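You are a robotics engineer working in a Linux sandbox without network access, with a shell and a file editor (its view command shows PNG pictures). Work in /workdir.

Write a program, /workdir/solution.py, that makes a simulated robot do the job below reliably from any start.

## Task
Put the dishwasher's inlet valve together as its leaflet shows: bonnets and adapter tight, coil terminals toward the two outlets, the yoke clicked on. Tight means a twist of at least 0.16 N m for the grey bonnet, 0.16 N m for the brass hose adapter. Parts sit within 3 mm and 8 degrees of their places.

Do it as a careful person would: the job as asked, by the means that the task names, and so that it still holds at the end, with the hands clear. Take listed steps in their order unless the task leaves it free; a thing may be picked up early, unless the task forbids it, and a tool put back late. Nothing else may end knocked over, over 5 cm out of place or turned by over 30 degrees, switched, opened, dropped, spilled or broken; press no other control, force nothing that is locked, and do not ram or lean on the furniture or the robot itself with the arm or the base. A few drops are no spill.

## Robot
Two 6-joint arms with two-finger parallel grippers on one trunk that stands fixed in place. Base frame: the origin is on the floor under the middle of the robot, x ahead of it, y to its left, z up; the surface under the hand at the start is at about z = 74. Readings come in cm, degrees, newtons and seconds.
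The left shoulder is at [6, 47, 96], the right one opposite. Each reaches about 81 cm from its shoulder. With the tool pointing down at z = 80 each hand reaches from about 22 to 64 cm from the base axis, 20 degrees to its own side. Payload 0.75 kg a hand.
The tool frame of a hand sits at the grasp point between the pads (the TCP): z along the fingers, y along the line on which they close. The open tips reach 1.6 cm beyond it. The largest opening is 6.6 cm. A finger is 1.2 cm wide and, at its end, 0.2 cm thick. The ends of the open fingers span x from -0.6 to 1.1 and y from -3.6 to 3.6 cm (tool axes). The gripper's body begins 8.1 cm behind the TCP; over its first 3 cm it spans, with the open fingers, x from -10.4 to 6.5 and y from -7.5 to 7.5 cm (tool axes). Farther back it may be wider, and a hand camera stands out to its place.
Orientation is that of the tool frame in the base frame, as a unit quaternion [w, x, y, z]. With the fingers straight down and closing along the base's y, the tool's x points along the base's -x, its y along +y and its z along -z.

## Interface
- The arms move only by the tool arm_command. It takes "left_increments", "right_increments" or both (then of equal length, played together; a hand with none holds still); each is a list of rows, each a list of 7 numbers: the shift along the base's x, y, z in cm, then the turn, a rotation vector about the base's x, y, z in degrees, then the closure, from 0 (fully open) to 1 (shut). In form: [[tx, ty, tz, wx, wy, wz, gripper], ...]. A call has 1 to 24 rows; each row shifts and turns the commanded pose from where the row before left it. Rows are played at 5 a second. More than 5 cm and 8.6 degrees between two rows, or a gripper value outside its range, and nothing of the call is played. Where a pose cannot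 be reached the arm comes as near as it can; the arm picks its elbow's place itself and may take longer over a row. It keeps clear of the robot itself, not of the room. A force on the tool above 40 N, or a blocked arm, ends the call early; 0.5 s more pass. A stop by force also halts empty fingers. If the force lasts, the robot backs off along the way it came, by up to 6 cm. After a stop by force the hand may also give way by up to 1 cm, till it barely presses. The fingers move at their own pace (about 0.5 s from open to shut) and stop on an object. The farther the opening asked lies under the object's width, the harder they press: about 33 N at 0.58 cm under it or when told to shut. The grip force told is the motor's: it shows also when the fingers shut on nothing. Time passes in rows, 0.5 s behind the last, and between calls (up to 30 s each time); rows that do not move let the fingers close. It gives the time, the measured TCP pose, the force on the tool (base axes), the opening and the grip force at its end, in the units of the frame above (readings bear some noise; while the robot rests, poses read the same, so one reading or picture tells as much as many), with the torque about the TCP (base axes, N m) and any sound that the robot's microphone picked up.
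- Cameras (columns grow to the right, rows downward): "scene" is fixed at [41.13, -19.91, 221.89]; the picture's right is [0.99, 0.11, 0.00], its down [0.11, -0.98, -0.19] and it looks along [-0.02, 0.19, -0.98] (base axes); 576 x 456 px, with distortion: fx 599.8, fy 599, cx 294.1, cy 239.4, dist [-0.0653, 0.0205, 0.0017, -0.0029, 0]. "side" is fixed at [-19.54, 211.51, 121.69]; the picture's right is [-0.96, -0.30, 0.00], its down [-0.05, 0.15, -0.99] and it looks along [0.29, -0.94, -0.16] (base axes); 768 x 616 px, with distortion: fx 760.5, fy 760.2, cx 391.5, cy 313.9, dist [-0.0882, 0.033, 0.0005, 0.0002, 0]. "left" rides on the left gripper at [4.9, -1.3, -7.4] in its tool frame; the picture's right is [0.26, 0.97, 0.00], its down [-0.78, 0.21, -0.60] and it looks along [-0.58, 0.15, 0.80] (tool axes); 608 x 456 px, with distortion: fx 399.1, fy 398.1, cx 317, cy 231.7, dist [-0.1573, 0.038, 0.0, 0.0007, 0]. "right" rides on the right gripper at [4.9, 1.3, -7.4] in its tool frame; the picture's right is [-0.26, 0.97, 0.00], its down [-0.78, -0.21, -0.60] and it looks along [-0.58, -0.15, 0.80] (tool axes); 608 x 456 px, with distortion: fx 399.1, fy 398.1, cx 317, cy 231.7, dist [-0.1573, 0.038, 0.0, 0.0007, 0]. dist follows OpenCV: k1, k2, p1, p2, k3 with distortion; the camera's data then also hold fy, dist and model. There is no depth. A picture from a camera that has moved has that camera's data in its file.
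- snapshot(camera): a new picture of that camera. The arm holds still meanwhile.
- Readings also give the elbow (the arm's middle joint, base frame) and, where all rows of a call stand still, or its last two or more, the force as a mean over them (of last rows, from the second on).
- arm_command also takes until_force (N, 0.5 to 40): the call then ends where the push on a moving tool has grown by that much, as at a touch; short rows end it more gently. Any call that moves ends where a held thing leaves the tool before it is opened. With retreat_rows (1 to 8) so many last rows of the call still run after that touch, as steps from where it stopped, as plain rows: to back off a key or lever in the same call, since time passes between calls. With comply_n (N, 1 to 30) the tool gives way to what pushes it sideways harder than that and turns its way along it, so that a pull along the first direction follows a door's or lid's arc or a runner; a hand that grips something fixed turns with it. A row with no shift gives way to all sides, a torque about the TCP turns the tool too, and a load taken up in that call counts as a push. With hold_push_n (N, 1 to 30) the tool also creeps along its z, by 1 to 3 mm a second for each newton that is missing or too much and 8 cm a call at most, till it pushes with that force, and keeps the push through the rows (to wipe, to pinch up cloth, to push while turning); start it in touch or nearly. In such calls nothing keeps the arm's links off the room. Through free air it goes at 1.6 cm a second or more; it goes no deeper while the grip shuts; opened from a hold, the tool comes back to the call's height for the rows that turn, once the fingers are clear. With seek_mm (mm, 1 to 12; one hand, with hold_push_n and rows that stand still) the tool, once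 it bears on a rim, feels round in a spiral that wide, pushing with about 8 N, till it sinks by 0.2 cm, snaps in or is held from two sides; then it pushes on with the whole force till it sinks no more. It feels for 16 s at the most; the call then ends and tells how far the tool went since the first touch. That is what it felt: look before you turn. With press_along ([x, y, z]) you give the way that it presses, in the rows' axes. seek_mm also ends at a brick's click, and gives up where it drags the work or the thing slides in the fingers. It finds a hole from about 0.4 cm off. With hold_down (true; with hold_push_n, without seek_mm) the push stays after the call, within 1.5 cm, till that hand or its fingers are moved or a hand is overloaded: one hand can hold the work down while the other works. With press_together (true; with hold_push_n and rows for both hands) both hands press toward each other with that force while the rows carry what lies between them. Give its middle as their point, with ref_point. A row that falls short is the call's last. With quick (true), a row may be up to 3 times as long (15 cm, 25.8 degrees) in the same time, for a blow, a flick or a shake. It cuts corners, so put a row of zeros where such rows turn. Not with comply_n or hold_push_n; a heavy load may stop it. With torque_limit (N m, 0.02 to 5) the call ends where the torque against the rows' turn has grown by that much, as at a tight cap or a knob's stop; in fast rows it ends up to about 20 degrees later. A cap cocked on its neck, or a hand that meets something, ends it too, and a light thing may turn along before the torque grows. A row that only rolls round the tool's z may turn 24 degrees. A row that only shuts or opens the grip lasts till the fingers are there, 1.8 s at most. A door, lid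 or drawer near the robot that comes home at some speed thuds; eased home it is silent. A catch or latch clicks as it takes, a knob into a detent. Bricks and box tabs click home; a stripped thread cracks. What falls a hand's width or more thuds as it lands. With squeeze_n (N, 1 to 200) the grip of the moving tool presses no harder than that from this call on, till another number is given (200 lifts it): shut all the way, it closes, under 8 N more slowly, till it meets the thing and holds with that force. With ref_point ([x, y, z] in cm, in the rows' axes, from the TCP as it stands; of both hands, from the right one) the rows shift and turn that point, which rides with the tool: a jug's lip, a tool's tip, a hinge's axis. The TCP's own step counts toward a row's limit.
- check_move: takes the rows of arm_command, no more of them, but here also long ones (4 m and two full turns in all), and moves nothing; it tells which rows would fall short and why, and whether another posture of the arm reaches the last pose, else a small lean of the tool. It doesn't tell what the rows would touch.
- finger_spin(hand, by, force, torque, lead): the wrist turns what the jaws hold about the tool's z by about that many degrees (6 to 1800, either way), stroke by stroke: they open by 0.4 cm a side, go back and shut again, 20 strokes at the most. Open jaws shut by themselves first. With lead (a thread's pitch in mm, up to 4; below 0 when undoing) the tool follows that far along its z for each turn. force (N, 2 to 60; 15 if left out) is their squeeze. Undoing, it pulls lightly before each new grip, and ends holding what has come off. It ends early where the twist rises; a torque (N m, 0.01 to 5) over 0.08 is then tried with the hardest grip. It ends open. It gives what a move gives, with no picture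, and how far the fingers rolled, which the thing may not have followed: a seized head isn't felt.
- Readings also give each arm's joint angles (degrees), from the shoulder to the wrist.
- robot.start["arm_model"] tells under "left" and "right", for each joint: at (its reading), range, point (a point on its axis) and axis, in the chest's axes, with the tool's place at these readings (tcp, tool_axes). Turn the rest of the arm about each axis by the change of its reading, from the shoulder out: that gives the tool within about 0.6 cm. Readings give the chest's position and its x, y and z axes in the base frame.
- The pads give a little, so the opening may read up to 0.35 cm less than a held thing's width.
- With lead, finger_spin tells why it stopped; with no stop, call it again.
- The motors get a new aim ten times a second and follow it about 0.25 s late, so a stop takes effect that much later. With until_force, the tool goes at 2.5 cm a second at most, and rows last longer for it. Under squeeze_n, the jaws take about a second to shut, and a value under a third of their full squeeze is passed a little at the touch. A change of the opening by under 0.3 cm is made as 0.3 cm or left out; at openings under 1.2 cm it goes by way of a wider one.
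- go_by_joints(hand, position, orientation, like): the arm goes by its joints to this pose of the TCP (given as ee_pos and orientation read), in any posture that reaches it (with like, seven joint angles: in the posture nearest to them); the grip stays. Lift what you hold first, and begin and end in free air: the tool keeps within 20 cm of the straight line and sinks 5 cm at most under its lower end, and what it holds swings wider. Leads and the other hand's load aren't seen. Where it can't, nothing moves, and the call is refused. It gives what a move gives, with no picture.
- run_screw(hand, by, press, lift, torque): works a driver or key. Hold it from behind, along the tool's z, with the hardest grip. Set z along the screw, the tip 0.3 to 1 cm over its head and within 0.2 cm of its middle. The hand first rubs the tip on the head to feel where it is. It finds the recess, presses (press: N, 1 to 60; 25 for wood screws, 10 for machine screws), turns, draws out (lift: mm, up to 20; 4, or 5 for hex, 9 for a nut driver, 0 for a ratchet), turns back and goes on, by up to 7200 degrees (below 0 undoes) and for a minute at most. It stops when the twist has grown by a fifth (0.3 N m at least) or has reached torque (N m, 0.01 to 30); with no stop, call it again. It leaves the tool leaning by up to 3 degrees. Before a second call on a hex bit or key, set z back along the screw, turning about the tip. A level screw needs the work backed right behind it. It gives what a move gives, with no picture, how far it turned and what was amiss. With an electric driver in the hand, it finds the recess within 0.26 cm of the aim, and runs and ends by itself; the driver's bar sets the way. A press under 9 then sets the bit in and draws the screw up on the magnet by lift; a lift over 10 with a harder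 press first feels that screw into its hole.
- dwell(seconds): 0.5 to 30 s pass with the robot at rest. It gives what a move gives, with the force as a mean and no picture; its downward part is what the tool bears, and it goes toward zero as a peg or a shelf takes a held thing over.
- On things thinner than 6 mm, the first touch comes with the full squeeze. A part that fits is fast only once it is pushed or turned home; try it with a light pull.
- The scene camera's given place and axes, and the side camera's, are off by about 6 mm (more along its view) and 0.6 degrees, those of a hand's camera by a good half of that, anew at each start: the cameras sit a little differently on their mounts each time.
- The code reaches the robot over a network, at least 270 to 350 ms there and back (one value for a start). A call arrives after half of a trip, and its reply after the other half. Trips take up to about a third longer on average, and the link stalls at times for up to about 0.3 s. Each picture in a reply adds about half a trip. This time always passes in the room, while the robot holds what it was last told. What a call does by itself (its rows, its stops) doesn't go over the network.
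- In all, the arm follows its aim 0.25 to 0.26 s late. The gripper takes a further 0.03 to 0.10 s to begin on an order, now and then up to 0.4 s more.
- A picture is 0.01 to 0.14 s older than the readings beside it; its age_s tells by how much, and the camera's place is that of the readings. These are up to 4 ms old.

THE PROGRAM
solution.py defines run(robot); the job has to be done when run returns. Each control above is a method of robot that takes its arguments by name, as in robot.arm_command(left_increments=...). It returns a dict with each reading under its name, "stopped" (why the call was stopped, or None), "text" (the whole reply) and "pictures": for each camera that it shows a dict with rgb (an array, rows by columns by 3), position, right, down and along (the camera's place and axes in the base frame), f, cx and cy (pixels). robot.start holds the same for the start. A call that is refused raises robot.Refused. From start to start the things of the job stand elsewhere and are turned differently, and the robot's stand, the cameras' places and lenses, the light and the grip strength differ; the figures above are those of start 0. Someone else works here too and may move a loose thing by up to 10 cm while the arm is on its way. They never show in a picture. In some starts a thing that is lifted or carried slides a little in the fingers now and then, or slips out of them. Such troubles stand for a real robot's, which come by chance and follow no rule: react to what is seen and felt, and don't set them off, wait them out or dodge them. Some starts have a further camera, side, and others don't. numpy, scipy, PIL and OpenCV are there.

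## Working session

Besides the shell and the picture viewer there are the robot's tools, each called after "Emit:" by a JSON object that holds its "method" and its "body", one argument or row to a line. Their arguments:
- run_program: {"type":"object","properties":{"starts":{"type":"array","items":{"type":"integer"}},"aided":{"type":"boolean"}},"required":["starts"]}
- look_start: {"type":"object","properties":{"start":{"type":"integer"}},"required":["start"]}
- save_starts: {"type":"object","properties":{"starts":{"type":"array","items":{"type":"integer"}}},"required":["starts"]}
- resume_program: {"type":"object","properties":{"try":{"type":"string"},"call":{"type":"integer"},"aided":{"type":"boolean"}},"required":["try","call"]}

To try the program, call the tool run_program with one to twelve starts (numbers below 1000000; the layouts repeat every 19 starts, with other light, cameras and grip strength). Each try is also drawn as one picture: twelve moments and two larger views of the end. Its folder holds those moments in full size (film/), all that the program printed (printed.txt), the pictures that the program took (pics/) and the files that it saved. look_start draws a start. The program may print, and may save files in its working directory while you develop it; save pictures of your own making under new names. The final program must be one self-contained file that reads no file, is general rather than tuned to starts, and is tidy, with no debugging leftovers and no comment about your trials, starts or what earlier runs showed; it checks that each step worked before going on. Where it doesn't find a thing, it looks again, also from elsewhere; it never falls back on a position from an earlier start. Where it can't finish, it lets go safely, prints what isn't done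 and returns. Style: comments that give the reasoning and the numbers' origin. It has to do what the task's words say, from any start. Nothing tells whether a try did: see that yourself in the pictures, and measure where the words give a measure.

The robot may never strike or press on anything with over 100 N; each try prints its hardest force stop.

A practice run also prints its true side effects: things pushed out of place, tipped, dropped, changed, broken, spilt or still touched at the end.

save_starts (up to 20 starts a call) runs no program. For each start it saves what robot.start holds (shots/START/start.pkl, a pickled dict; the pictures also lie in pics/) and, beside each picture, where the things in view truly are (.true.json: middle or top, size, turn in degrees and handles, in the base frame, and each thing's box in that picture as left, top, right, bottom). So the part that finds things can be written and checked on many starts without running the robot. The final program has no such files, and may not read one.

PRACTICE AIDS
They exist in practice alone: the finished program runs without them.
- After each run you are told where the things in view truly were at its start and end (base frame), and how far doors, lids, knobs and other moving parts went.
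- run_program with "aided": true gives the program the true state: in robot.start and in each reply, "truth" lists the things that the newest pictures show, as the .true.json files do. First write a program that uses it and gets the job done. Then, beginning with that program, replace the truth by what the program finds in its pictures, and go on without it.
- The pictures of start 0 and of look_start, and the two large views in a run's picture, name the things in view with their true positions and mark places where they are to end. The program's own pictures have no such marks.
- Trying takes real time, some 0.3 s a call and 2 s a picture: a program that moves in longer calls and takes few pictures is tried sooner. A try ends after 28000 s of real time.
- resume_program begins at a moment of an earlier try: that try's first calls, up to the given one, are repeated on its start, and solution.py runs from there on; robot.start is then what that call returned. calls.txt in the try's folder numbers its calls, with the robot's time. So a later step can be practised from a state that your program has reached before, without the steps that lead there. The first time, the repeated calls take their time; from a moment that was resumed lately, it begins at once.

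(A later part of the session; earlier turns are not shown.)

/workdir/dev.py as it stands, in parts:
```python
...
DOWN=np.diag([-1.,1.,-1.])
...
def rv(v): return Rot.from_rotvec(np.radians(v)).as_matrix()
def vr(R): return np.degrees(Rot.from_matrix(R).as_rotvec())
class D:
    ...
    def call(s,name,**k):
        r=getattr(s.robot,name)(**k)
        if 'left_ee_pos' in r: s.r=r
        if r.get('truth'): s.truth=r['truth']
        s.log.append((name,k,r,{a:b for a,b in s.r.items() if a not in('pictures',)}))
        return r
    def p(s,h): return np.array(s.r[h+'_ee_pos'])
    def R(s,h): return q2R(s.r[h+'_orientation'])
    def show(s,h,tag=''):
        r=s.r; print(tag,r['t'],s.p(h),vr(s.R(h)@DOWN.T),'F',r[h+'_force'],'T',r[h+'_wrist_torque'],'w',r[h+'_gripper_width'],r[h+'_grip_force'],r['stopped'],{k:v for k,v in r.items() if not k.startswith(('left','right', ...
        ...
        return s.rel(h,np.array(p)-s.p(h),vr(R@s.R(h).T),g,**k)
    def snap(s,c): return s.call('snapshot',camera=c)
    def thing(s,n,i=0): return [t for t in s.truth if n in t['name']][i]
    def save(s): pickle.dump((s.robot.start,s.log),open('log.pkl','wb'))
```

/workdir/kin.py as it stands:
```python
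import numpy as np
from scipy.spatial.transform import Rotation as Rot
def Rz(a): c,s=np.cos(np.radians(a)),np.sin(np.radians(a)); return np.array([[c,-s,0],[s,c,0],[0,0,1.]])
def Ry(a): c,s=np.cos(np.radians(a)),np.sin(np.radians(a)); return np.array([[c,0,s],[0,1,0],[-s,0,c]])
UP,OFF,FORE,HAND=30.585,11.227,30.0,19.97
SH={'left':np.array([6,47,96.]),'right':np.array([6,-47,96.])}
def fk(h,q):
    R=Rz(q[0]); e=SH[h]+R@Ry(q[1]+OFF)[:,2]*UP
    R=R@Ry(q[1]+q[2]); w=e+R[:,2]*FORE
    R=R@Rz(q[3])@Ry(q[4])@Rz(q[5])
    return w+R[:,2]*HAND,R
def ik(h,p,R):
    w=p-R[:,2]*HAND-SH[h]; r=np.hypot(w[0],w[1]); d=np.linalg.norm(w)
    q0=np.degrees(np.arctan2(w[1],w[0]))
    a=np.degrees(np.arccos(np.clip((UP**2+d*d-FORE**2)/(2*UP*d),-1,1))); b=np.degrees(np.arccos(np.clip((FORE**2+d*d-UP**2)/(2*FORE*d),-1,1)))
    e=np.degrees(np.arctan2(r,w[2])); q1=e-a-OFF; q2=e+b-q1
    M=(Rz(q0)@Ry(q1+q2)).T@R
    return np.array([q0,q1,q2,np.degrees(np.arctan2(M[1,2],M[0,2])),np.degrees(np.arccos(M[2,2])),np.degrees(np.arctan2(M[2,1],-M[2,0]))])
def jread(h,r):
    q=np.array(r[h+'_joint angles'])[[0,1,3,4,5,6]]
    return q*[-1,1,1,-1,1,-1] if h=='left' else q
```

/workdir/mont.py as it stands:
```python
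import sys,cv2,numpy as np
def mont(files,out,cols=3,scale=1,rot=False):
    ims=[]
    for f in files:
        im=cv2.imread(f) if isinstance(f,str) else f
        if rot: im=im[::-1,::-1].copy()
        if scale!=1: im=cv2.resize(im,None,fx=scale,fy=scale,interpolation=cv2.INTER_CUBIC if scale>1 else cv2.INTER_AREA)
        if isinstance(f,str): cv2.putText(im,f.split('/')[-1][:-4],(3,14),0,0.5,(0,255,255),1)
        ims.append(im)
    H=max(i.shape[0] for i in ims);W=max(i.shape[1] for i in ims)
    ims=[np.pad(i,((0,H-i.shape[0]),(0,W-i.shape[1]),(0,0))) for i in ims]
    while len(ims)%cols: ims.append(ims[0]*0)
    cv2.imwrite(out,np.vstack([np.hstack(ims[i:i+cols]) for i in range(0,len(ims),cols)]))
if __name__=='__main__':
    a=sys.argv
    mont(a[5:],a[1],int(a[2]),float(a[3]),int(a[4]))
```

View /workdir/v/a.png

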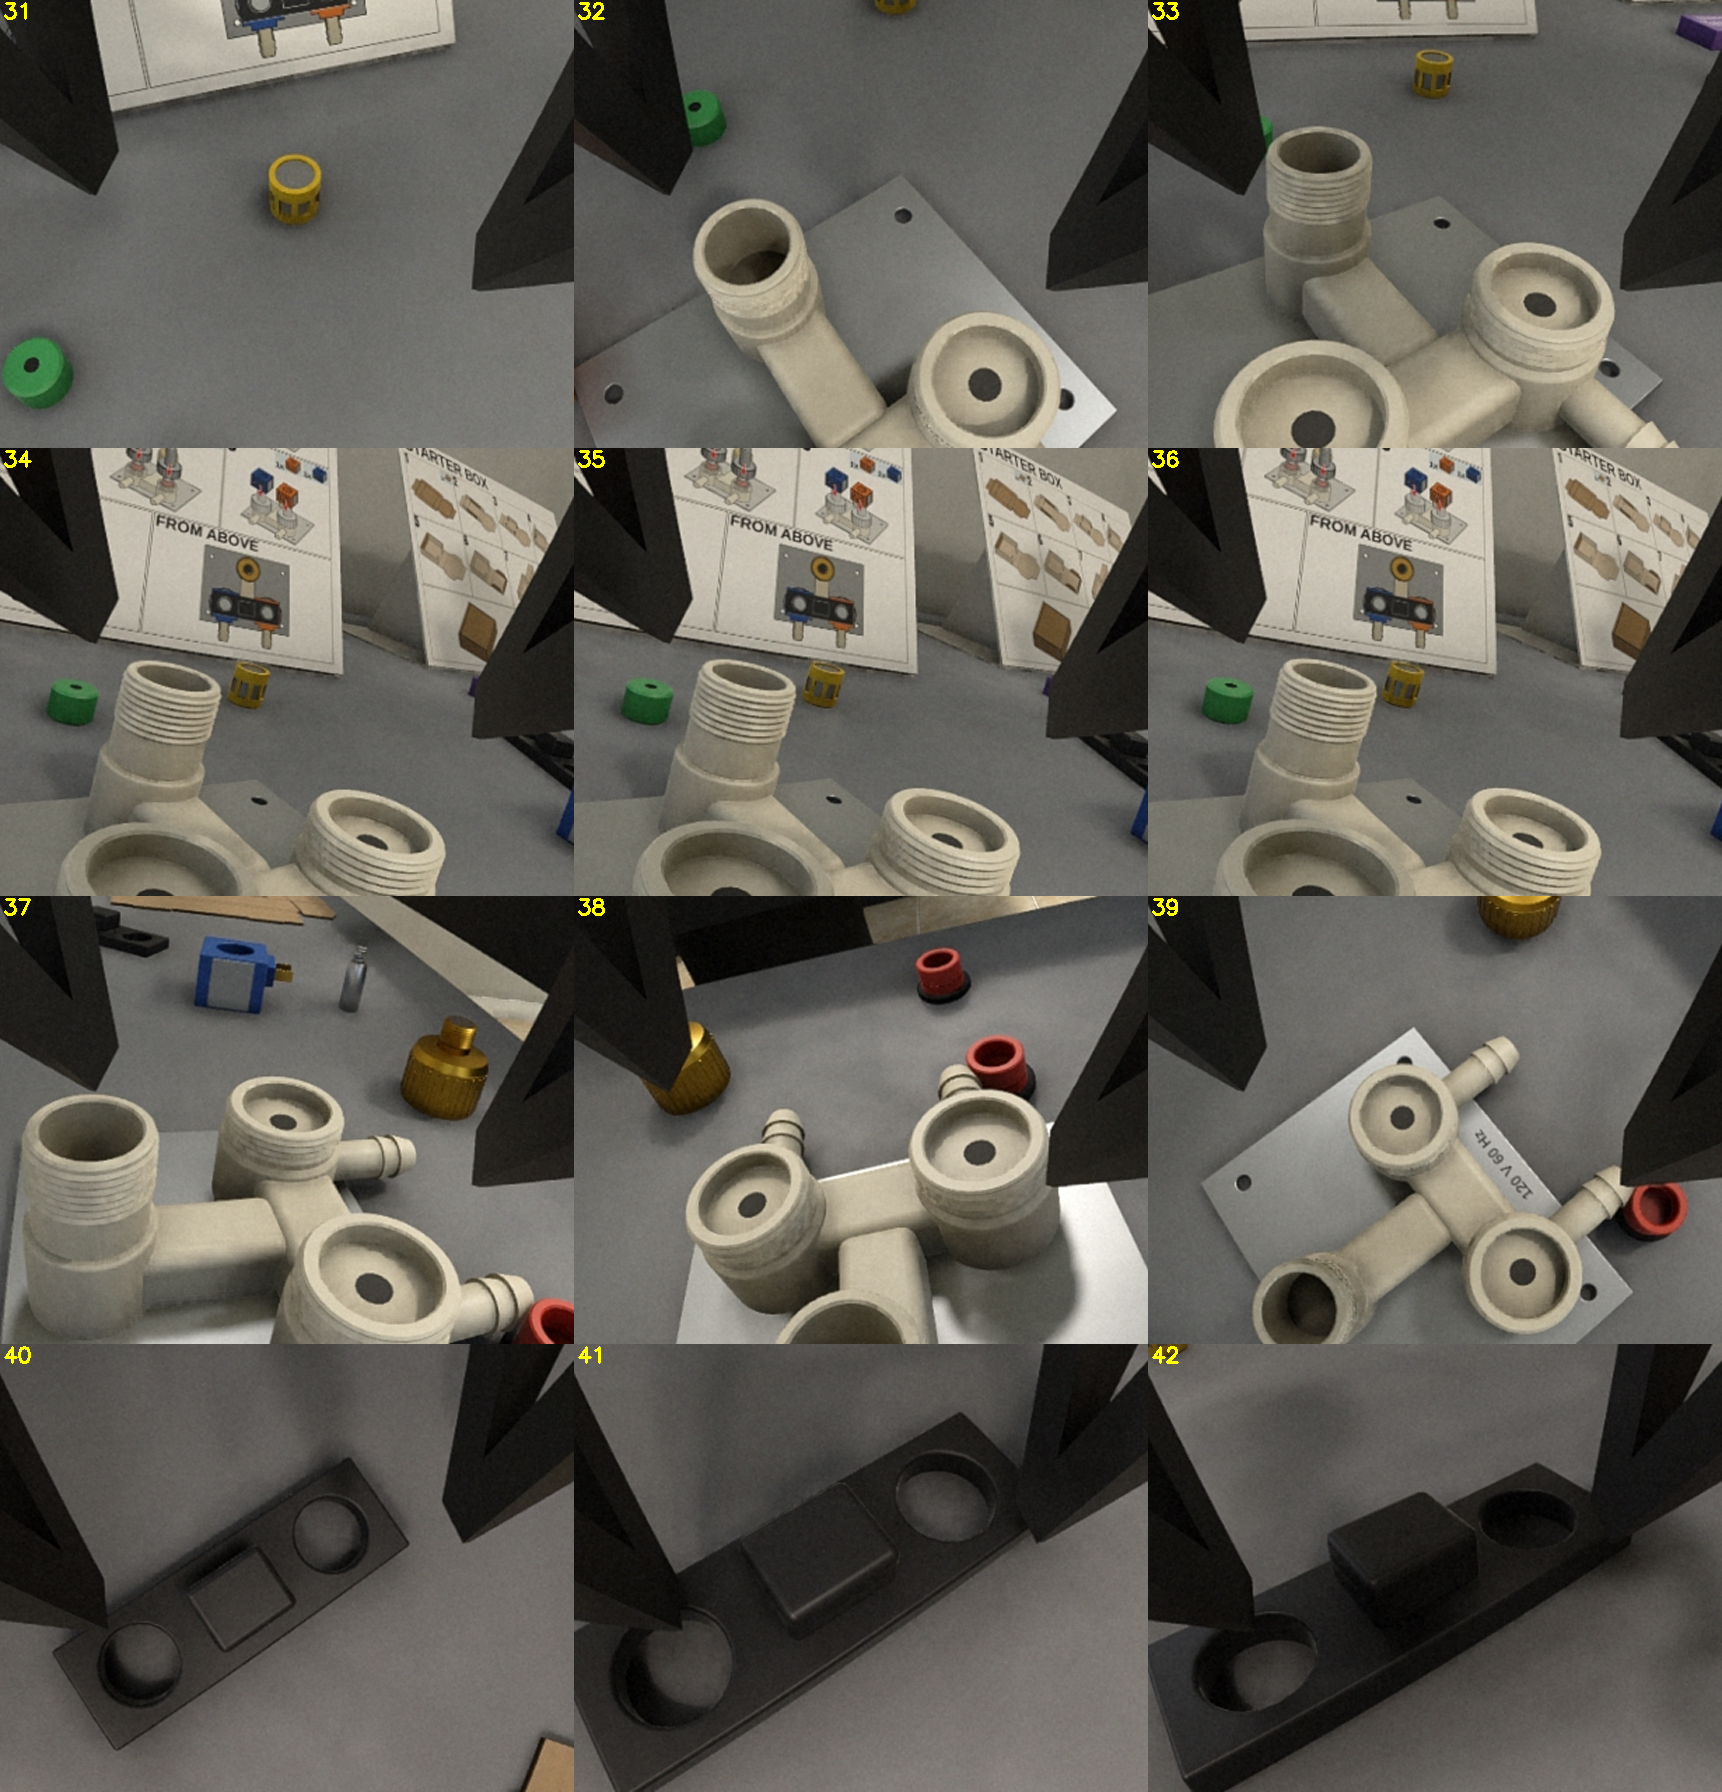

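```bash
cd /workdir; cat >> dev.py <<'E'

from kin import fk,ik,SH,jread
class D2(D):
    """keeps the commanded pose and checks paths"""
    def __init__(s,robot):
        super().__init__(robot); s.c={h:(s.p(h),s.R(h)) for h in('left','right')}
    def ok(s,h,p,R):
        q=ik(h,p,R); p2,_=fk(h,q)
        return np.linalg.norm(p2-p)<0.05 and 14<q[4]<124 and q[1]<68 and 14<q[2]<170 and abs(q[3])<170 and abs(q[5])<170
    def path(s,h,p,R,step=3):
        p0,R0=s.c[h]; d=np.array(p)-p0; w=vr(R@R0.T)
        n=int(max(1,np.ceil(np.linalg.norm(d)/step),np.ceil(np.linalg.norm(w)/7)))
        return [(p0+d*k/n,rv(w*k/n)@R0) for k in range(1,n+1)]
    def play(s,h,poses,g=None,**k):
        if g is not None: s.g[h]=g
        rows=[]; p0,R0=s.c[h]
        for p,R in poses: rows.append([*(p-p0),*vr(R@R0.T),s.g[h]]); p0,R0=p,R
        for i in range(0,len(rows),24): r=s.call('arm_command',**{h+'_increments':rows[i:i+24]},**k)
        s.c[h]=(p0,R0) if not r['stopped'] else (s.p(h),s.R(h))
        return r
    def go(s,h,p,R,g=None,step=3,tail=0,**k):
        P=s.path(h,np.array(p,float),R,step)
        if not all(s.ok(h,*x) for x in P): return None
        return s.play(h,P+P[-1:]*tail,g,**k)
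E
cat > solution.py <<'E'
import sys; sys.path.insert(0,'/workdir')
from dev import *
def run(robot):
    d=D2(robot); rng=np.random.default_rng(1)
    c=np.array(d.thing('body')['centre'])
    try:
        for h,o in (('left','right'),('right','left')):
            sg=1 if o=='left' else -1
            d.go(o,[35,36*sg,100],DOWN)
            d.go(h,[36,-sg*10,92],DOWN)
            for g in (0.25,0.5,0.75,0): d.go(h,*d.c[h],g=g,tail=2); d.snap(h)
            hd=np.degrees(np.arctan2(*(c-SH[h])[1::-1])); n=0
            for t in range(3000):
                yaw=rng.uniform(-150,150); pitch=rng.uniform(-5,40); roll=rng.uniform(-20,20)
                R=rv([0,0,hd])@rv([roll,-pitch,0])@rv([0,0,yaw])@DOWN
                z=rng.uniform(7,16)
                p=c-R@np.array([4.9-(z+7.4)*rng.uniform(0.4,0.55),0,z])
                if p[2]<85 or p[0]>46: continue
                if d.go(h,p,R):
                    d.snap(h); n+=1
                    if n>=28: break
            print(h,n,t)
            d.go(h,d.c[h][0]+[-3,-sg*3,3],d.c[h][1])
            P=d.path(h,np.array([35,-sg*20,95.]),DOWN); d.play(h,P); d.show(h)
    finally: d.save()
E
```

```text
(no output)
```

Emit:
{"method": "run_program", "body": {
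  "starts": [17,16],
  "aided": true
}}

```text
start 17: the program ran to its end; ended at 243 s after 138 calls; force stops 0; side effects: none; picture: runs/005_start17/film.png
truly, at the start (base frame, cm): inlet valve body middle [38.5, 0.6, 76.5], turned -134.0 degrees; red diaphragm middle [30.6, 16.9, 74.8], turned 17.0 degrees; steel plunger middle [48.9, 22.2, 76.0], turned 10.0 degrees; blue coil middle [30.9, -30.3, 75.5], turned 166.0 degrees; red diaphragm middle [58.6, 16.9, 74.8], turned -55.0 degrees; steel plunger middle [47.8, 15.0, 76.0], turned 74.0 degrees; orange coil middle [36.9, -15.0, 75.5], turned 138.0 degrees; green flow restrictor middle [47.2, -10.9, 74.6], turned -18.0 degrees; yellow strainer middle [55.3, -13.3, 75.0], turned 75.0 degrees; grey bonnet middle [52.8, 5.2, 75.7], turned -80.0 degrees; grey bonnet middle [52.0, -2.6, 75.7], turned -159.0 degrees; black yoke middle [56.0, -19.0, 75.0], turned -179.0 degrees; brass hose adapter middle [54.6, -24.1, 75.9], turned 96.0 degrees; plunger block middle [42.3, 15.2, 74.8], turned -94.0 degrees; brown starter box inner wall middle [41.1, -36.8, 74.1], turned to 0.0 degrees (shut 90.0, open 0.0); brown starter box wall top middle [41.1, -39.3, 74.1], turned to -0.0 degrees (shut 90.0, open 0.0)
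truly, at the end (base frame, cm): inlet valve body middle [38.5, 0.6, 76.5], turned -134.0 degrees; red diaphragm middle [30.6, 16.9, 74.8], turned 17.0 degrees; steel plunger middle [48.9, 22.2, 76.0], turned 10.0 degrees; blue coil middle [30.9, -30.3, 75.5], turned 166.0 degrees; red diaphragm middle [58.6, 16.9, 74.8], turned -55.0 degrees; steel plunger middle [47.8, 15.0, 76.0], turned 74.0 degrees; orange coil middle [36.9, -15.0, 75.5], turned 138.0 degrees; green flow restrictor middle [47.2, -10.9, 74.6], turned -18.0 degrees; yellow strainer middle [55.3, -13.3, 75.0], turned 75.0 degrees; grey bonnet middle [52.8, 5.2, 75.7], turned -80.0 degrees; grey bonnet middle [52.0, -2.6, 75.7], turned -159.0 degrees; black yoke middle [56.0, -19.0, 75.0], turned -179.0 degrees; brass hose adapter middle [54.6, -24.1, 75.9], turned 96.0 degrees; brown starter box inner wall middle [41.1, -36.8, 74.1], turned to 0.0 degrees (shut 90.0, open 0.0); brown starter box wall top middle [41.1, -39.3, 74.1], turned to -0.0 degrees (shut 90.0, open 0.0); brown starter box right front ear middle [29.7, -41.6, 74.1], turned to -0.0 degrees (shut 90.0, open 0.0)
truly, parts that move: brown starter box inner wall turns from 90 (shut) to 0 (open) degrees: 0 at the start, 0 to 0 on the way, 0 at the end; brown starter box wall top turns from 90 (shut) to 0 (open) degrees: -0 at the start, -0 to -0 on the way, -0 at the end; brown starter box right front ear turns from 90 (shut) to 0 (open) degrees: -0 at the start, -0 to -0 on the way, -0 at the end
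left 28 40
 111.8 [35.01 20.19 94.44] [ 0.34  0.46 -0.34] F [-0.5, 0.1, -4.0] T [-0.02, -0.09, -0.11] w 6.61 0.0 None {}
right 28 56
 242.8 [ 34.89 -19.92  94.85] [-0.46  0.34  1.03] F [5.9, 6.3, 0.4] T [-0.07, 0.06, 0.13] w 6.55 0.1 None {}

start 16: the program ran to its end; ended at 254 s after 141 calls; force stops 0; side effects: none; picture: runs/005_start16/film.png
truly, at the start (base frame, cm): inlet valve body middle [29.5, 11.3, 76.5], turned 32.0 degrees; red diaphragm middle [22.8, 26.2, 74.8], turned -38.0 degrees; steel plunger middle [33.9, 29.6, 76.0], turned 22.0 degrees; blue coil middle [37.5, -12.8, 75.5], turned -42.0 degrees; red diaphragm middle [52.2, 23.2, 74.8], turned -180.0 degrees; steel plunger middle [44.1, 32.0, 76.0], turned 134.0 degrees; orange coil middle [30.4, -4.2, 75.5], turned 8.0 degrees; green flow restrictor middle [45.6, -7.9, 74.6], turned -54.0 degrees; yellow strainer middle [28.3, 25.2, 75.0], turned 144.0 degrees; grey bonnet middle [42.7, 12.8, 75.7], turned 96.0 degrees; grey bonnet middle [59.1, 34.5, 75.6], turned 6.0 degrees; black yoke middle [52.1, 13.6, 75.0], turned -96.0 degrees; brass hose adapter middle [45.3, 1.0, 75.9], turned 85.0 degrees; brown starter box inner wall middle [36.1, -26.8, 74.1], turned to 0.0 degrees (shut 90.0, open 0.0); brown starter box wall top middle [36.1, -29.3, 74.1], turned to -0.0 degrees (shut 90.0, open 0.0); plunger block middle [42.9, 22.1, 74.8], turned -70.0 degrees
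truly, at the end (base frame, cm): inlet valve body middle [29.5, 11.3, 76.5], turned 32.0 degrees; red diaphragm middle [22.8, 26.2, 74.8], turned -38.0 degrees; steel plunger middle [33.9, 29.6, 76.0], turned 22.0 degrees; blue coil middle [37.5, -12.8, 75.5], turned -42.0 degrees; red diaphragm middle [52.2, 23.2, 74.8], turned -180.0 degrees; steel plunger middle [44.1, 32.0, 76.0], turned 134.0 degrees; orange coil middle [30.4, -4.2, 75.5], turned 8.0 degrees; green flow restrictor middle [45.6, -7.9, 74.6], turned -54.0 degrees; yellow strainer middle [28.3, 25.2, 75.0], turned 144.0 degrees; grey bonnet middle [42.7, 12.8, 75.7], turned 96.0 degrees; grey bonnet middle [59.1, 34.5, 75.6], turned 6.0 degrees; black yoke middle [52.1, 13.6, 75.0], turned -96.0 degrees; brass hose adapter middle [45.3, 1.0, 75.9], turned 85.0 degrees; plunger block middle [42.9, 22.1, 74.8], turned -70.0 degrees; brown starter box inner wall middle [36.1, -26.8, 74.1], turned to 0.0 degrees (shut 90.0, open 0.0); brown starter box wall top middle [36.1, -29.3, 74.1], turned to -0.0 degrees (shut 90.0, open 0.0)
truly, parts that move: brown starter box inner wall turns from 90 (shut) to 0 (open) degrees: 0 at the start, 0 to 0 on the way, 0 at the end; brown starter box wall top turns from 90 (shut) to 0 (open) degrees: -0 at the start, -0 to -0 on the way, -0 at the end; brown starter box front wall turns from 90 (shut) to 0 (open) degrees: -0 at the start, -0 to -0 on the way, -0 at the end; brown starter box right front ear turns from 90 (shut) to 0 (open) degrees: -0 at the start, -0 to -0 on the way, -0 at the end
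left 28 40
 116.2 [34.3  20.1  94.96] [-0.11  0.11 -0.46] F [-4.5, 4.6, -0.8] T [-0.01, 0.03, -0.1] w 6.56 0.1 None {}
right 28 76
 254.1 [31.08  1.84 92.54] [   4.11   34.99 -140.88] F [2.6, 8.3, -0.7] T [-0.04, 0.54, -1.16] w 6.6 0.1 None {}
```

```bash
cd /workdir; mkdir -p src; cat > src/a_geom.py <<'E'
import cv2
import numpy as np
from scipy.spatial.transform import Rotation

# ----------------------------------------------------------------------------
# Poses are 4 x 4 matrices; lengths are in cm and angles in degrees.
# ----------------------------------------------------------------------------
X, Y, Z = np.eye(3)
inv = np.linalg.inv


def norm(v):
    return float(np.linalg.norm(v))


def unit(v):
    return np.asarray(v, float) / max(norm(v), 1e-9)


def wrap(angle, period=360.0):
    return (angle + period / 2) % period - period / 2


def rot(vector):
    """Rotation matrix of a rotation vector."""
    return cv2.Rodrigues(np.radians(np.asarray(vector, float)))[0]


def rotvec(matrix):
    return np.degrees(Rotation.from_matrix(matrix[:3, :3]).as_rotvec())


def pose(position=(0, 0, 0), rotation=None):
    result = np.eye(4)
    result[:3, 3] = position
    if rotation is not None:
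        result[:3, :3] = rotation
    return result


def shift(x=0.0, y=0.0, z=0.0):
    return pose((x, y, z))


def turn(vector):
    return pose(rotation=rot(vector))


def step(six):
    """The small motion given by a shift and a rotation vector."""
    return pose(six[:3], rot(six[3:]))


def six(motion):
    return np.r_[motion[:3, 3], rotvec(motion)]


def apply(frame, points):
    return np.asarray(points, float) @ frame[:3, :3].T + frame[:3, 3]


def angle_between(a, b):
    return float(np.degrees(np.arctan2(norm(np.cross(a, b)), np.dot(a, b))))


def swing(a, b):
    """The shortest rotation that takes direction a to direction b."""
    return rot(unit(np.cross(a, b)) * angle_between(a, b))


def heading(v):
    return float(np.degrees(np.arctan2(v[1], v[0])))


def toward(angle):
    return np.array([np.cos(np.radians(angle)), np.sin(np.radians(angle)), 0.0])
E
cat > src/b_vision.py <<'E'


# ----------------------------------------------------------------------------
# Edge models, and how they are matched to a picture
# ----------------------------------------------------------------------------
class Shape:
    """Sampled edges of a thing, with the solids that hide them."""

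    SKIN = 0.03  # solids are shrunk by this much, so that they don't hide their own edges

    def __init__(self, spacing=0.25):
        self.spacing = spacing
        self.creases = []  # point, tangent, weight
        self.walls = []    # point on the axis, axis, radius, slope, weight
        self.tubes = []    # foot, axis, length, bore radius, outer radius
        self.blocks = []   # rows of (outward normal, offset)

    def _count(self, length, least):
        return max(least, int(length / self.spacing + 0.5))

    def ring(self, radius, z, at=np.eye(4), weight=1.0):
        count = self._count(2 * np.pi * radius, 12)
        for a in np.arange(count) * 360 / count:
            out = toward(a)
            self.creases.append(np.r_[apply(at, radius * out + z * Z), at[:3, :3] @ np.cross(Z, out), weight])

    def line(self, a, b, at=np.eye(4), weight=1.0):
        a, b = apply(at, [a, b])
        count = self._count(norm(b - a) / 1.5, 2)
        for s in (np.arange(count) + 0.5) / count:
            self.creases.append(np.r_[a + s * (b - a), unit(b - a), weight])

    def wall(self, r0, z0, r1, z1, at=np.eye(4), weight=1.0):
        """A cone or cylinder, of which the two outlines are seen."""
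        count = self._count(z1 - z0, 2)
        for s in (np.arange(count) + 0.5) / count:
            self.walls.append(np.r_[apply(at, (z0 + s * (z1 - z0)) * Z), at[:3, 2],
                                    r0 + s * (r1 - r0), (r1 - r0) / (z1 - z0), weight])

    def tube(self, bore, radius, z0, z1, at=np.eye(4)):
        self.tubes.append(np.r_[apply(at, (z0 + self.SKIN) * Z), at[:3, 2], z1 - z0 - 2 * self.SKIN,
                                bore + self.SKIN if bore else 0.0, radius - self.SKIN])

    def barrel(self, radius, z0, z1, bore=0.0, at=np.eye(4), weight=1.0):
        self.wall(radius, z0, radius, z1, at, weight)
        self.tube(bore, radius, z0, z1, at)

    def block(self, low, high, at=np.eye(4)):
        normals = np.r_[at[:3, :3].T, -at[:3, :3].T]
        self.blocks.append(np.c_[normals, np.r_[high, np.negative(low)] + normals @ at[:3, 3] - self.SKIN])

    def frame(self, low, high, z, at=np.eye(4), weight=1.0, corner=0.0):
        """The four sides of a level rectangle."""
        for y in (low[1], high[1]):
            self.line((low[0] + corner, y, z), (high[0] - corner, y, z), at, weight)
        for x in (low[0], high[0]):
            self.line((x, low[1] + corner, z), (x, high[1] - corner, z), at, weight)

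    def box(self, low, high, weight=1.0, corner=0.0, foot=True):
        """A box; a rounded edge is drawn where its bulge lies, 0.3 radii inside the sharp one."""
        low, high = np.add(low, 0.3 * corner), np.subtract(high, 0.3 * corner)
        self.block(low, high)
        for z in (low[2], high[2])[0 if foot else 1:]:
            self.frame(low, high, z, weight=weight, corner=corner)
        for x in (low[0], high[0]):
            for y in (low[1], high[1]):
                self.line((x, y, low[2] + corner), (x, y, high[2] - corner), weight=weight)

    def done(self):
        self.creases = np.reshape(self.creases, (-1, 7))
        self.walls = np.reshape(self.walls, (-1, 9))
        self.tubes = np.reshape(self.tubes, (-1, 9))
        self.blocks = np.reshape(self.blocks, (-1, 6, 4))
        return self

    def edges(self, eye):
        """Points, tangents and weights of all edges, for an eye given in the shape's frame."""
        centre, axis, (radius, slope, weight) = self.walls[:, :3], self.walls[:, 3:6], self.walls[:, 6:].T
        height = np.sum((eye - centre) * axis, 1)
        out = eye - centre - height[:, None] * axis
        distance = np.linalg.norm(out, axis=1) + 1e-9
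        out /= distance[:, None]
        cos = (radius + slope * height) / distance
        sin = np.sqrt(np.clip(1 - cos ** 2, 0, 1))
        rows = [self.creases]
        for side in (-1, 1):
            spoke = cos[:, None] * out + side * sin[:, None] * np.cross(axis, out)
            rows.append(np.c_[centre + radius[:, None] * spoke, axis + slope[:, None] * spoke, weight * (sin > 0)])
        rows = np.concatenate(rows)
        return rows[:, :3], rows[:, 3:6], rows[:, 6]

    def hides(self, eye, points):
        """Which of the points lie behind or within one of the solids."""
        rays = points - eye
        hidden = np.zeros(len(points), bool)
        if len(self.tubes):
            axis, (length, bore, radius) = self.tubes[:, 3:6], self.tubes[:, 6:].T
            start = eye - self.tubes[:, :3]
            z0, dz = np.sum(start * axis, 1), rays @ axis.T + 1e-9
            a = np.sum(rays ** 2, 1)[:, None] - dz ** 2 + 1e-9
            b = (rays @ start.T - z0 * dz) / a
            c = b * b - (np.sum(start ** 2, 1) - z0 ** 2) / a
            outer, inner = (np.sqrt(np.maximum(c + r ** 2 / a, 0)) for r in (radius, bore))
            enter = np.maximum(np.maximum(np.minimum(-z0 / dz, (length - z0) / dz), -b - outer), 0)
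            leave = np.minimum(np.minimum(np.maximum(-z0 / dz, (length - z0) / dz), outer - b), 1)
            hidden |= np.any((leave > enter + 1e-6) & ((enter < -b - inner) | (leave > inner - b)), 1)
        if len(self.blocks):
            normals = self.blocks[..., :3]
            speed = (rays @ normals.reshape(-1, 3).T).reshape(len(points), -1, 6) + 1e-9
            cut = (self.blocks[..., 3] - normals @ eye) / speed
            hidden |= np.any(np.where(speed > 0, cut, 1).min(2).clip(max=1)
                             > np.where(speed < 0, cut, 0).max(2).clip(min=0), 1)
        return hidden


class Picture:
    """A camera picture with its lens and its gradients."""

    def __init__(self, data):
        self.rgb = np.ascontiguousarray(data["rgb"])
        self.height, self.width = self.rgb.shape[:2]
        self.focal = np.array([data["f"], data.get("fy", data["f"])])
        self.centre = np.array([data["cx"], data["cy"]])
        self.dist = np.array(data.get("dist", np.zeros(5)), float)
        self.given = pose(data["position"], Rotation.from_matrix(
            np.c_[data["right"], data["down"], data["along"]]).as_matrix())
        # Brightness and two colour differences; shadows leave no edge in the latter, so they count more.
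        mix = np.array([[0.33, 0.34, 0.33], [0.8, -0.8, 0.0], [0.4, 0.4, -0.8]], np.float32)
        self.planes = cv2.GaussianBlur(cv2.transform(self.rgb.astype(np.float32), mix), (0, 0), 0.7)
        self.planes[..., 1:] = cv2.GaussianBlur(self.planes[..., 1:], (0, 0), 0.7)
        self.du = cv2.Scharr(self.planes, -1, 1, 0, scale=1 / 32)
        self.dv = cv2.Scharr(self.planes, -1, 0, 1, scale=1 / 32)
        # Most of a picture is plain, so the median gradient measures the grain.
        self.grain = float(np.median(np.linalg.norm(self.du[::3, ::3], axis=2))) + 0.15

    def project(self, points):
        """Pixels of points given in the camera's frame."""
        points = np.asarray(points, float)
        xy = np.clip(points[..., :2] / np.maximum(points[..., 2:], 0.1), -1.5, 1.5)
        x, y = xy[..., 0], xy[..., 1]
        k1, k2, p1, p2, k3 = self.dist
        r2 = x * x + y * y
        scale = 1 + r2 * (k1 + r2 * (k2 + r2 * k3))
        return self.centre + self.focal * np.stack([x * scale + 2 * p1 * x * y + p2 * (r2 + 2 * x * x),
                                                    y * scale + 2 * p2 * x * y + p1 * (r2 + 2 * y * y)], -1)

    def rays(self, pixels):
        pixels = np.asarray(pixels, float)
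        rays = np.concatenate([(pixels - self.centre) / self.focal, np.ones(pixels.shape[:-1] + (1,))], -1)
        for _ in range(10):
            rays[..., :2] += (pixels - self.project(rays)) / self.focal
        return rays

    def inside(self, pixels, margin=3):
        return np.all((pixels > margin) & (pixels < (self.width - 1 - margin, self.height - 1 - margin)), -1)

    @staticmethod
    def sample(image, pixels):
        return cv2.remap(image, pixels.astype(np.float32), None, cv2.INTER_LINEAR, borderMode=cv2.BORDER_REPLICATE)

    def strength(self, pixels, normals):
        """How strong an edge with the given normal is at each pixel (one row of pixels to a normal)."""
        along = normals[:, None, ::-1] * (1, -1)
        du, dv = (sum(self.sample(g, pixels + k * along) for k in (-1.2, 0, 1.2)) / 3 for g in (self.du, self.dv))
        nu, nv = normals[:, None, :1], normals[:, None, 1:]
        across, askew = np.sum((du * nu + dv * nv) ** 2, 2), np.sum((du * nv - dv * nu) ** 2, 2)
        return np.sqrt(np.maximum(across - 2 * askew, 0)) / self.grain

    def nearest_edges(self, pixels, normals, reach):
        """For each pixel the offset along its normal to the likeliest edge, and that edge's quality (0 to 1)."""
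        pitch = 0.5 if reach < 5 else 1.0
        offsets = np.arange(-reach - pitch, reach + 1.5 * pitch, pitch)
        s = self.strength(pixels[:, None] + offsets[:, None] * normals[:, None], normals)
        before, here, after = s[:, :-2], s[:, 1:-1], s[:, 2:]
        merit = ((here > before) & (here >= after)) * np.sqrt(np.clip(here - 2, 0, 30))
        merit *= np.exp(-(offsets[1:-1] / reach) ** 2)
        rows, best = np.arange(len(s)), merit.argmax(1)
        before, here, after = before[rows, best], here[rows, best], after[rows, best]
        fine = (after - before) / np.maximum(4 * here - 2 * before - 2 * after, 1e-6)
        return offsets[best + 1] + pitch * fine.clip(-1, 1), (merit[rows, best] > 0) * np.clip((here - 2) / 4, 0, 1)

    def outline(self, shape, place, others=(), blind=None):
        """The visible edge points of a shape at `place` in the camera's frame.

        `others` lists (shape, place) of what may stand in front. Returns the points' indices, the points
        in the shape's frame, their pixels, their normals in the picture and their weights.
        """
        eye = inv(place)[:3, 3]
        points, tangents, weights = shape.edges(eye)
        seen = apply(place, points)
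        pixels = self.project(seen)
        keep = np.flatnonzero(self.inside(pixels) & (seen[:, 2] > 1) & (weights > 0))
        if blind is not None:
            keep = keep[~blind[pixels[keep, 1].astype(int), pixels[keep, 0].astype(int)]]
        for other, other_place in [(shape, place), *others]:
            if len(keep):
                back = inv(other_place)
                keep = keep[~other.hides(back[:3, 3], apply(back, seen[keep]))]
        along = self.project(seen[keep] + 0.01 * tangents[keep] @ place[:3, :3].T) - pixels[keep]
        normals = along[:, ::-1] * (1, -1) / (np.linalg.norm(along, axis=1, keepdims=True) + 1e-9)
        return keep, points[keep], pixels[keep], normals, weights[keep]

    def slopes(self, place, points, normals):
        """Pixels moved along the normals for each cm and degree that the shape moves in its own frame."""
        seen = apply(place, points)
        base = self.project(seen)
        by_shift = np.stack([np.sum((self.project(seen + 0.01 * axis) - base) * normals, 1) * 100
                             for axis in place[:3, :3].T], 1)
        return np.c_[by_shift, np.radians(np.cross(points, by_shift))]


def robust(residuals, scale):
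    """Tukey's weights."""
    return np.clip(1 - (residuals / scale) ** 2, 0, 1) ** 2
E
cat > build.sh <<'E'
cd /workdir; cat src/*.py > work.py
E
cat > tools.py <<'E'
import pickle,sys
from work import *
np.set_printoptions(precision=2,suppress=True,linewidth=170)
from mont import mont
def tool_of(s,h):
    q=s[h+'_orientation']; return pose(s[h+'_ee_pos'],Rotation.from_quat([*q[1:],q[0]]).as_matrix())
def snaps(run):
    st,log=pickle.load(open(f'/workdir/runs/{run}/log.pkl','rb')); out=[]
    for n,k,r,s in log:
        if n=='snapshot': out.append((k['camera'],r['pictures'][k['camera']],s,r.get('truth')))
    return st,out
def true_pose(t):
    return pose([*t['centre'][:2],74],rot([0,0,t['yaw']]))
def draw(pic,items,scale=2,blind=None,im=None):
    if im is None: im=cv2.resize(pic.rgb[:,:,::-1],None,fx=scale,fy=scale,interpolation=cv2.INTER_CUBIC)
    for i,(sh,pl) in enumerate(items):
        k,P,uv,n,w=pic.outline(sh,pl,[x for j,x in enumerate(items) if j!=i],blind)
        for u in uv: cv2.circle(im,tuple(np.round(((u+0.5)*scale-0.5)*16).astype(int)),16,[(255,0,255),(0,255,0),(0,255,255),(255,255,0)][i%4],-1,cv2.LINE_AA,4)
    return im
def dark(pic):
    m=(pic.planes[...,0]<50).astype(np.uint8); m=cv2.morphologyEx(m,cv2.MORPH_OPEN,np.ones((15,15)))
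    n,l=cv2.connectedComponents(m); ids=set(l[-1])|set(l[130:,0])|set(l[200:,-1]); ids.discard(0)
    return cv2.dilate(np.isin(l,list(ids)).astype(np.uint8),np.ones((9,9)))>0
def fit(pic,sh,pl,reaches=(16,12,8,6,4,3,2,2),blind=None,sig=(1,1,1,5,5,5),others=()):
    for r in reaches:
        k,P,uv,n,w=pic.outline(sh,pl,others,blind)
        if len(k)<6: return pl,0,0
        e,q=pic.nearest_edges(uv,n,r); J=pic.slopes(pl,P,n); x=np.zeros(6)
        for it in range(4):
            W=w*q*robust(e-J@x,r*(1.5,1,.7,.6)[it])
            x=np.linalg.solve(J.T@(J*W[:,None])+np.diag(1/np.array(sig)**2)*r*r/4,J.T@(W*e))
        pl=pl@step(x)
    return pl,(w*q*robust(e-J@x,1.5)).sum()/w.sum(),len(k)
def fitdims(make,par,free,views,iters=8,reach=3,sig=(1,1,1,5,5,5),verbose=True):
    """views: list of [pic,place,blind]"""
    for it in range(iters):
        sh=make(**par); shs=[]
        for f in free:
            for dlt in (0.002,-0.002):
                s2=make(**{**par,f:par[f]+dlt})
                if len(s2.creases)==len(sh.creases) and len(s2.walls)==len(sh.walls): break
            shs.append((s2,dlt))
        H=np.eye(len(free))*10; g=np.zeros(len(free)); sc=[]
        for v in views:
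            pic,pl,blind=v[:3]
            pl,s,_=fit(pic,sh,pl,(reach,2),blind,sig); v[1]=pl; sc.append(s)
            k,P,uv,n,w=pic.outline(sh,pl,(),blind)
            if len(k)<10: continue
            e,q=pic.nearest_edges(uv,n,reach); W=w*q*robust(e,reach*(1.2 if it<iters/2 else 0.7)); J=pic.slopes(pl,P,n); eye=inv(pl)[:3,3]
            K=np.stack([np.sum((pic.project(apply(pl,s2.edges(eye)[0][k]))-uv)*n,1)/dlt for s2,dlt in shs],1)
            A=J.T@(J*W[:,None])+np.diag(1/np.array(sig)**2);B=J.T@(K*W[:,None])
            H+=K.T@(K*W[:,None])-B.T@np.linalg.solve(A,B); g+=K.T@(W*e)-B.T@np.linalg.solve(A,J.T@(W*e))
        x=np.linalg.solve(H,g)*1.3
        for f,d in zip(free,x): par[f]+=d
    sd=np.sqrt(np.diag(inv(H)))
    if verbose: print(' '.join(f'{f}={par[f]:.3f}({s:.3f})' for f,s in zip(free,sd)),'score',np.mean(sc).round(2))
    return par
E
sh build.sh; cat > fitbody.py <<'E'
from tools import *
par=dict(px=6.2,y0=-4.0,y1=6.05,pt=0.2,hx=5.4,hy0=-3.2,hy1=5.25,hr=0.25,sx=3.2,sy=-1.5,iy=4.4,sr=1.6,sb=1.25,sz=3.0,sf=2.4,dr=0.35,br=1.8,bz=1.9,ir=1.3,ib=1.0,iz=5.0,jr=1.45,jz=2.5,oz=1.1,orr=0.55,oy=-6.05,cw=0.9,cz=1.7,dw=0.9,dz=1.7,st=1.65,it=1.3,oe=0.45)
def make(px,y0,y1,pt,hx,hy0,hy1,hr,sx,sy,iy,sr,sb,sz,sf,dr,br,bz,ir,ib,iz,jr,jz,oz,orr,oy,cw,cz,dw,dz,st,it,oe):
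    s=Shape(); s.frame((-px,y0),(px,y1),pt)
    for x in (-1,1):
        for y in (hy0,hy1): s.ring(hr,pt,shift(x*hx,y))
        at=shift(x*sx,sy); s.ring(sr,sz,at); s.ring(sb,sz,at); s.ring(dr,sf,at,2)
        s.barrel(br,pt,bz,0,at); s.ring(br,pt,at); s.tube(0,sr,bz,sf,at); s.tube(sb,sr,sf,sz,at); s.wall(st,bz+0.3,st,sz-.1,at)
        at=shift(x*sx,sy,oz)@turn([90,0,0]); s.barrel(orr,br,sy-oy-1.3,0,at); s.tube(0,orr,br,sy-oy-.3,at); s.ring(oe,sy-oy,at)
    at=shift(0,iy); s.ring(ir,iz,at); s.ring(ib,iz,at); s.tube(ib,ir,jz,iz,at); s.wall(it,iz-1.2,it,iz-.1,at); s.barrel(jr,pt,jz,0,at); s.ring(jr,pt,at)
    s.block((-sx,sy-cw,pt),(sx,sy+cw,cz)); s.block((-dw,sy,pt),(dw,iy,dz))
    for x in (-1,1):
        s.line((-sx,sy+x*cw,cz),(sx,sy+x*cw,cz),weight=.5); s.line((x*dw,sy+cw,dz),(x*dw,iy,dz),weight=.5)
    return s.done()
if __name__=='__main__':
    st,S=snaps('005_start17'); B=true_pose([t for t in st['truth'] if 'body' in t['name']][0])
    ims=[]
    for h,d,s,_ in S[4:10]:
        pic=Picture(d); ims.append(draw(pic,[(make(**par),inv(pic.given)@B)],1,dark(pic)))
    mont(ims,'v/a.png',3)
E
python3 fitbody.py
```

```text
(no output)
```

View /workdir/v/a.png

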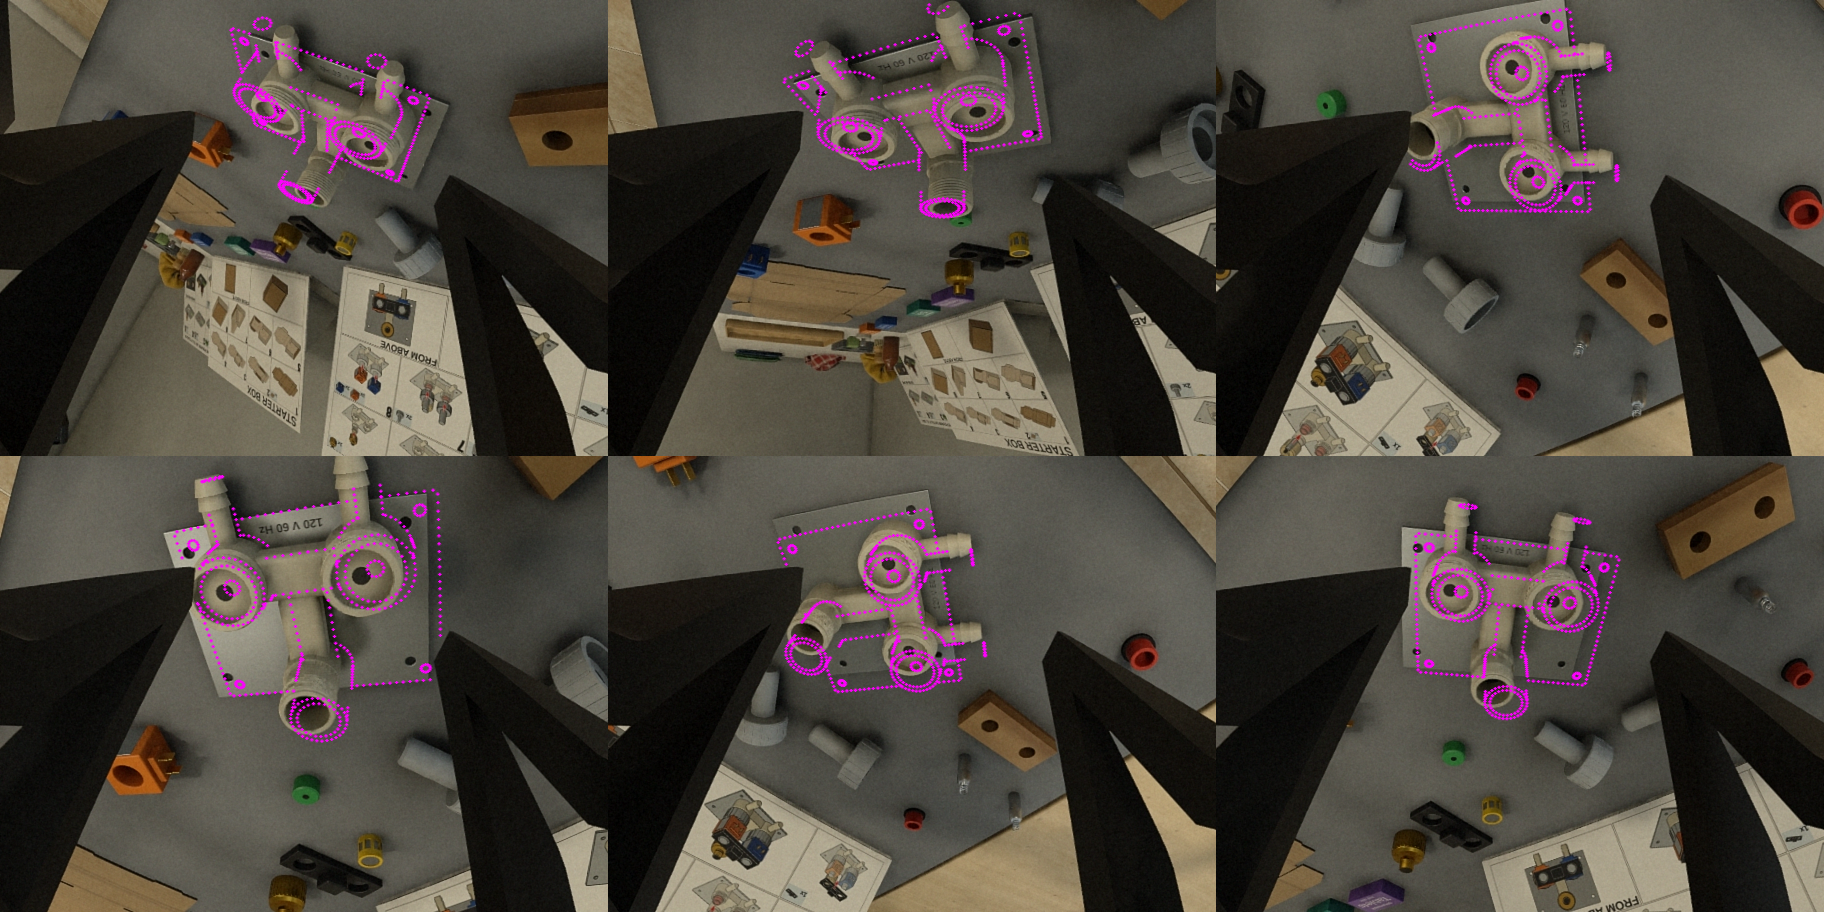

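```bash
cd /workdir; python3 - <<'E'
s=open('src/b_vision.py').read()
s=s.replace('''    def outline(self, shape''','''    def edge_maps(self):
        """For each of eight normal directions, how near to a clear edge of that direction each pixel is."""
        if self.maps is None:
            uu, uv, vv = (np.sum(a * b, 2) for a, b in ((self.du, self.du), (self.du, self.dv), (self.dv, self.dv)))
            self.maps = []
            for angle in np.arange(8) * 22.5:
                c, s, _ = toward(angle)
                across = np.float32(c * c) * uu + np.float32(2 * c * s) * uv + np.float32(s * s) * vv
                level = np.sqrt(np.maximum(across - 5 * (uu + vv - across), 0)) / self.grain
                level = cv2.dilate(np.clip(level / 4 - 0.5, 0, 1), np.ones((3, 3)))
                self.maps.append(cv2.GaussianBlur(level, (0, 0), 1.0))
        return self.maps

    def best_shifts(self, pixels, normals, weights, reach):
        """The mean match of an outline for each shift of up to `reach` pixels (rows, columns)."""
        maps = [np.pad(m, reach) for m in self.edge_maps()]
        bins = np.round(np.arctan2(normals[:, 1], normals[:, 0]) * 8 / np.pi).astype(int) % 8
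        total = np.zeros((2 * reach + 1,) * 2, np.float32)
        for (u, v), k, weight in zip(np.round(pixels).astype(int), bins, weights):
            total += np.float32(weight) * maps[k][v:v + 2 * reach + 1, u:u + 2 * reach + 1]
        return total / max(weights.sum(), 1e-6)

    def outline(self, shape''')
s=s.replace('''+ 0.15
''','''+ 0.15
        self.maps = None
''')
open('src/b_vision.py','w').write(s)
E
sh build.sh; cat >> tools.py <<'E'
def coarse(pic,sh,pl,blind,reach=30):
    k,P,uv,n,w=pic.outline(sh,pl,(),blind)
    if len(k)<6: return pl
    m=pic.best_shifts(uv,n,w,reach); v,u=np.unravel_index(m.argmax(),m.shape)
    c=uv.mean(0); a,b=pic.rays([c,c+(u-reach,v-reach)])
    return pose(rotation=swing(a,b))@pl
E
cat > /tmp/a.py <<'E'
import sys; sys.path.insert(0,'/workdir')
from fitbody import *
import time
V=[];t=time.time()
for run in ('005_start17','005_start16'):
    st,S=snaps(run); B=true_pose([t for t in st['truth'] if 'body' in t['name']][0])
    for h,d,s,_ in S:
        if s[h+'_gripper_width']<6 or s[h+'_ee_pos'][2]>97: continue
        pic=Picture(d); bl=dark(pic); sh=make(**par); pl=inv(pic.given)@B
        pl=coarse(pic,sh,pl,bl); pic.maps=None; pl,sc,n=fit(pic,sh,pl,(8,6,5,4,3),bl)
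        if n>250: V.append([pic,pl,bl,sc])
        if len(V)%35==34: break
print(len(V),time.time()-t,np.array([v[3] for v in V]))
fitdims(make,par,[k for k in par if k not in('px','sy')],V,6,6)
fitdims(make,par,[k for k in par if k not in('px','sy')],V,4,3)
pickle.dump(par,open('body.par','wb'))
mont([draw(v[0],[(make(**par),v[1])],2,v[2])[:600,250:1000] for v in V[2:8:1][:4]],'v/a.png',2)
E
python3 /tmp/a.py
```

```text
34 2.7335050106048584 [0.31 0.34 0.26 0.37 0.27 0.32 0.32 0.31 0.34 0.33 0.33 0.35 0.32 0.29 0.3  0.34 0.33 0.27 0.35 0.24 0.38 0.36 0.31 0.27 0.32 0.34 0.37 0.32 0.29 0.49 0.4  0.41 0.3
 0.34]
y0=-4.105(0.003) y1=5.890(0.005) pt=0.133(0.098) hx=5.388(0.005) hy0=-3.161(0.005) hy1=4.751(0.006) hr=0.000(0.002) sx=3.015(0.001) iy=3.926(0.003) sr=1.629(0.001) sb=1.289(0.001) sz=3.226(0.098) sf=2.665(0.098) dr=0.383(0.001) br=1.788(0.002) bz=1.901(0.316) ir=1.016(0.002) ib=1.015(0.002) iz=4.821(0.098) jr=1.445(0.003) jz=2.499(0.316) oz=1.069(0.098) orr=0.593(0.002) oy=-6.228(0.003) cw=1.073(0.005) cz=1.681(0.099) dw=0.959(0.004) dz=1.726(0.099) st=1.732(0.003) it=1.327(0.004) oe=0.494(0.005) score 0.78
y0=-4.107(0.003) y1=5.887(0.005) pt=0.142(0.098) hx=5.371(0.005) hy0=-3.169(0.005) hy1=4.743(0.007) hr=0.000(0.003) sx=3.013(0.001) iy=3.920(0.003) sr=1.615(0.001) sb=1.288(0.001) sz=3.241(0.098) sf=2.675(0.098) dr=0.383(0.001) br=1.795(0.002) bz=1.901(0.316) ir=1.015(0.002) ib=1.015(0.002) iz=4.831(0.098) jr=1.449(0.003) jz=2.499(0.316) oz=1.074(0.098) orr=0.595(0.002) oy=-6.222(0.003) cw=1.073(0.005) cz=1.687(0.099) dw=0.964(0.004) dz=1.726(0.099) st=1.741(0.003) it=1.330(0.004) oe=0.501(0.005) score 0.79
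```

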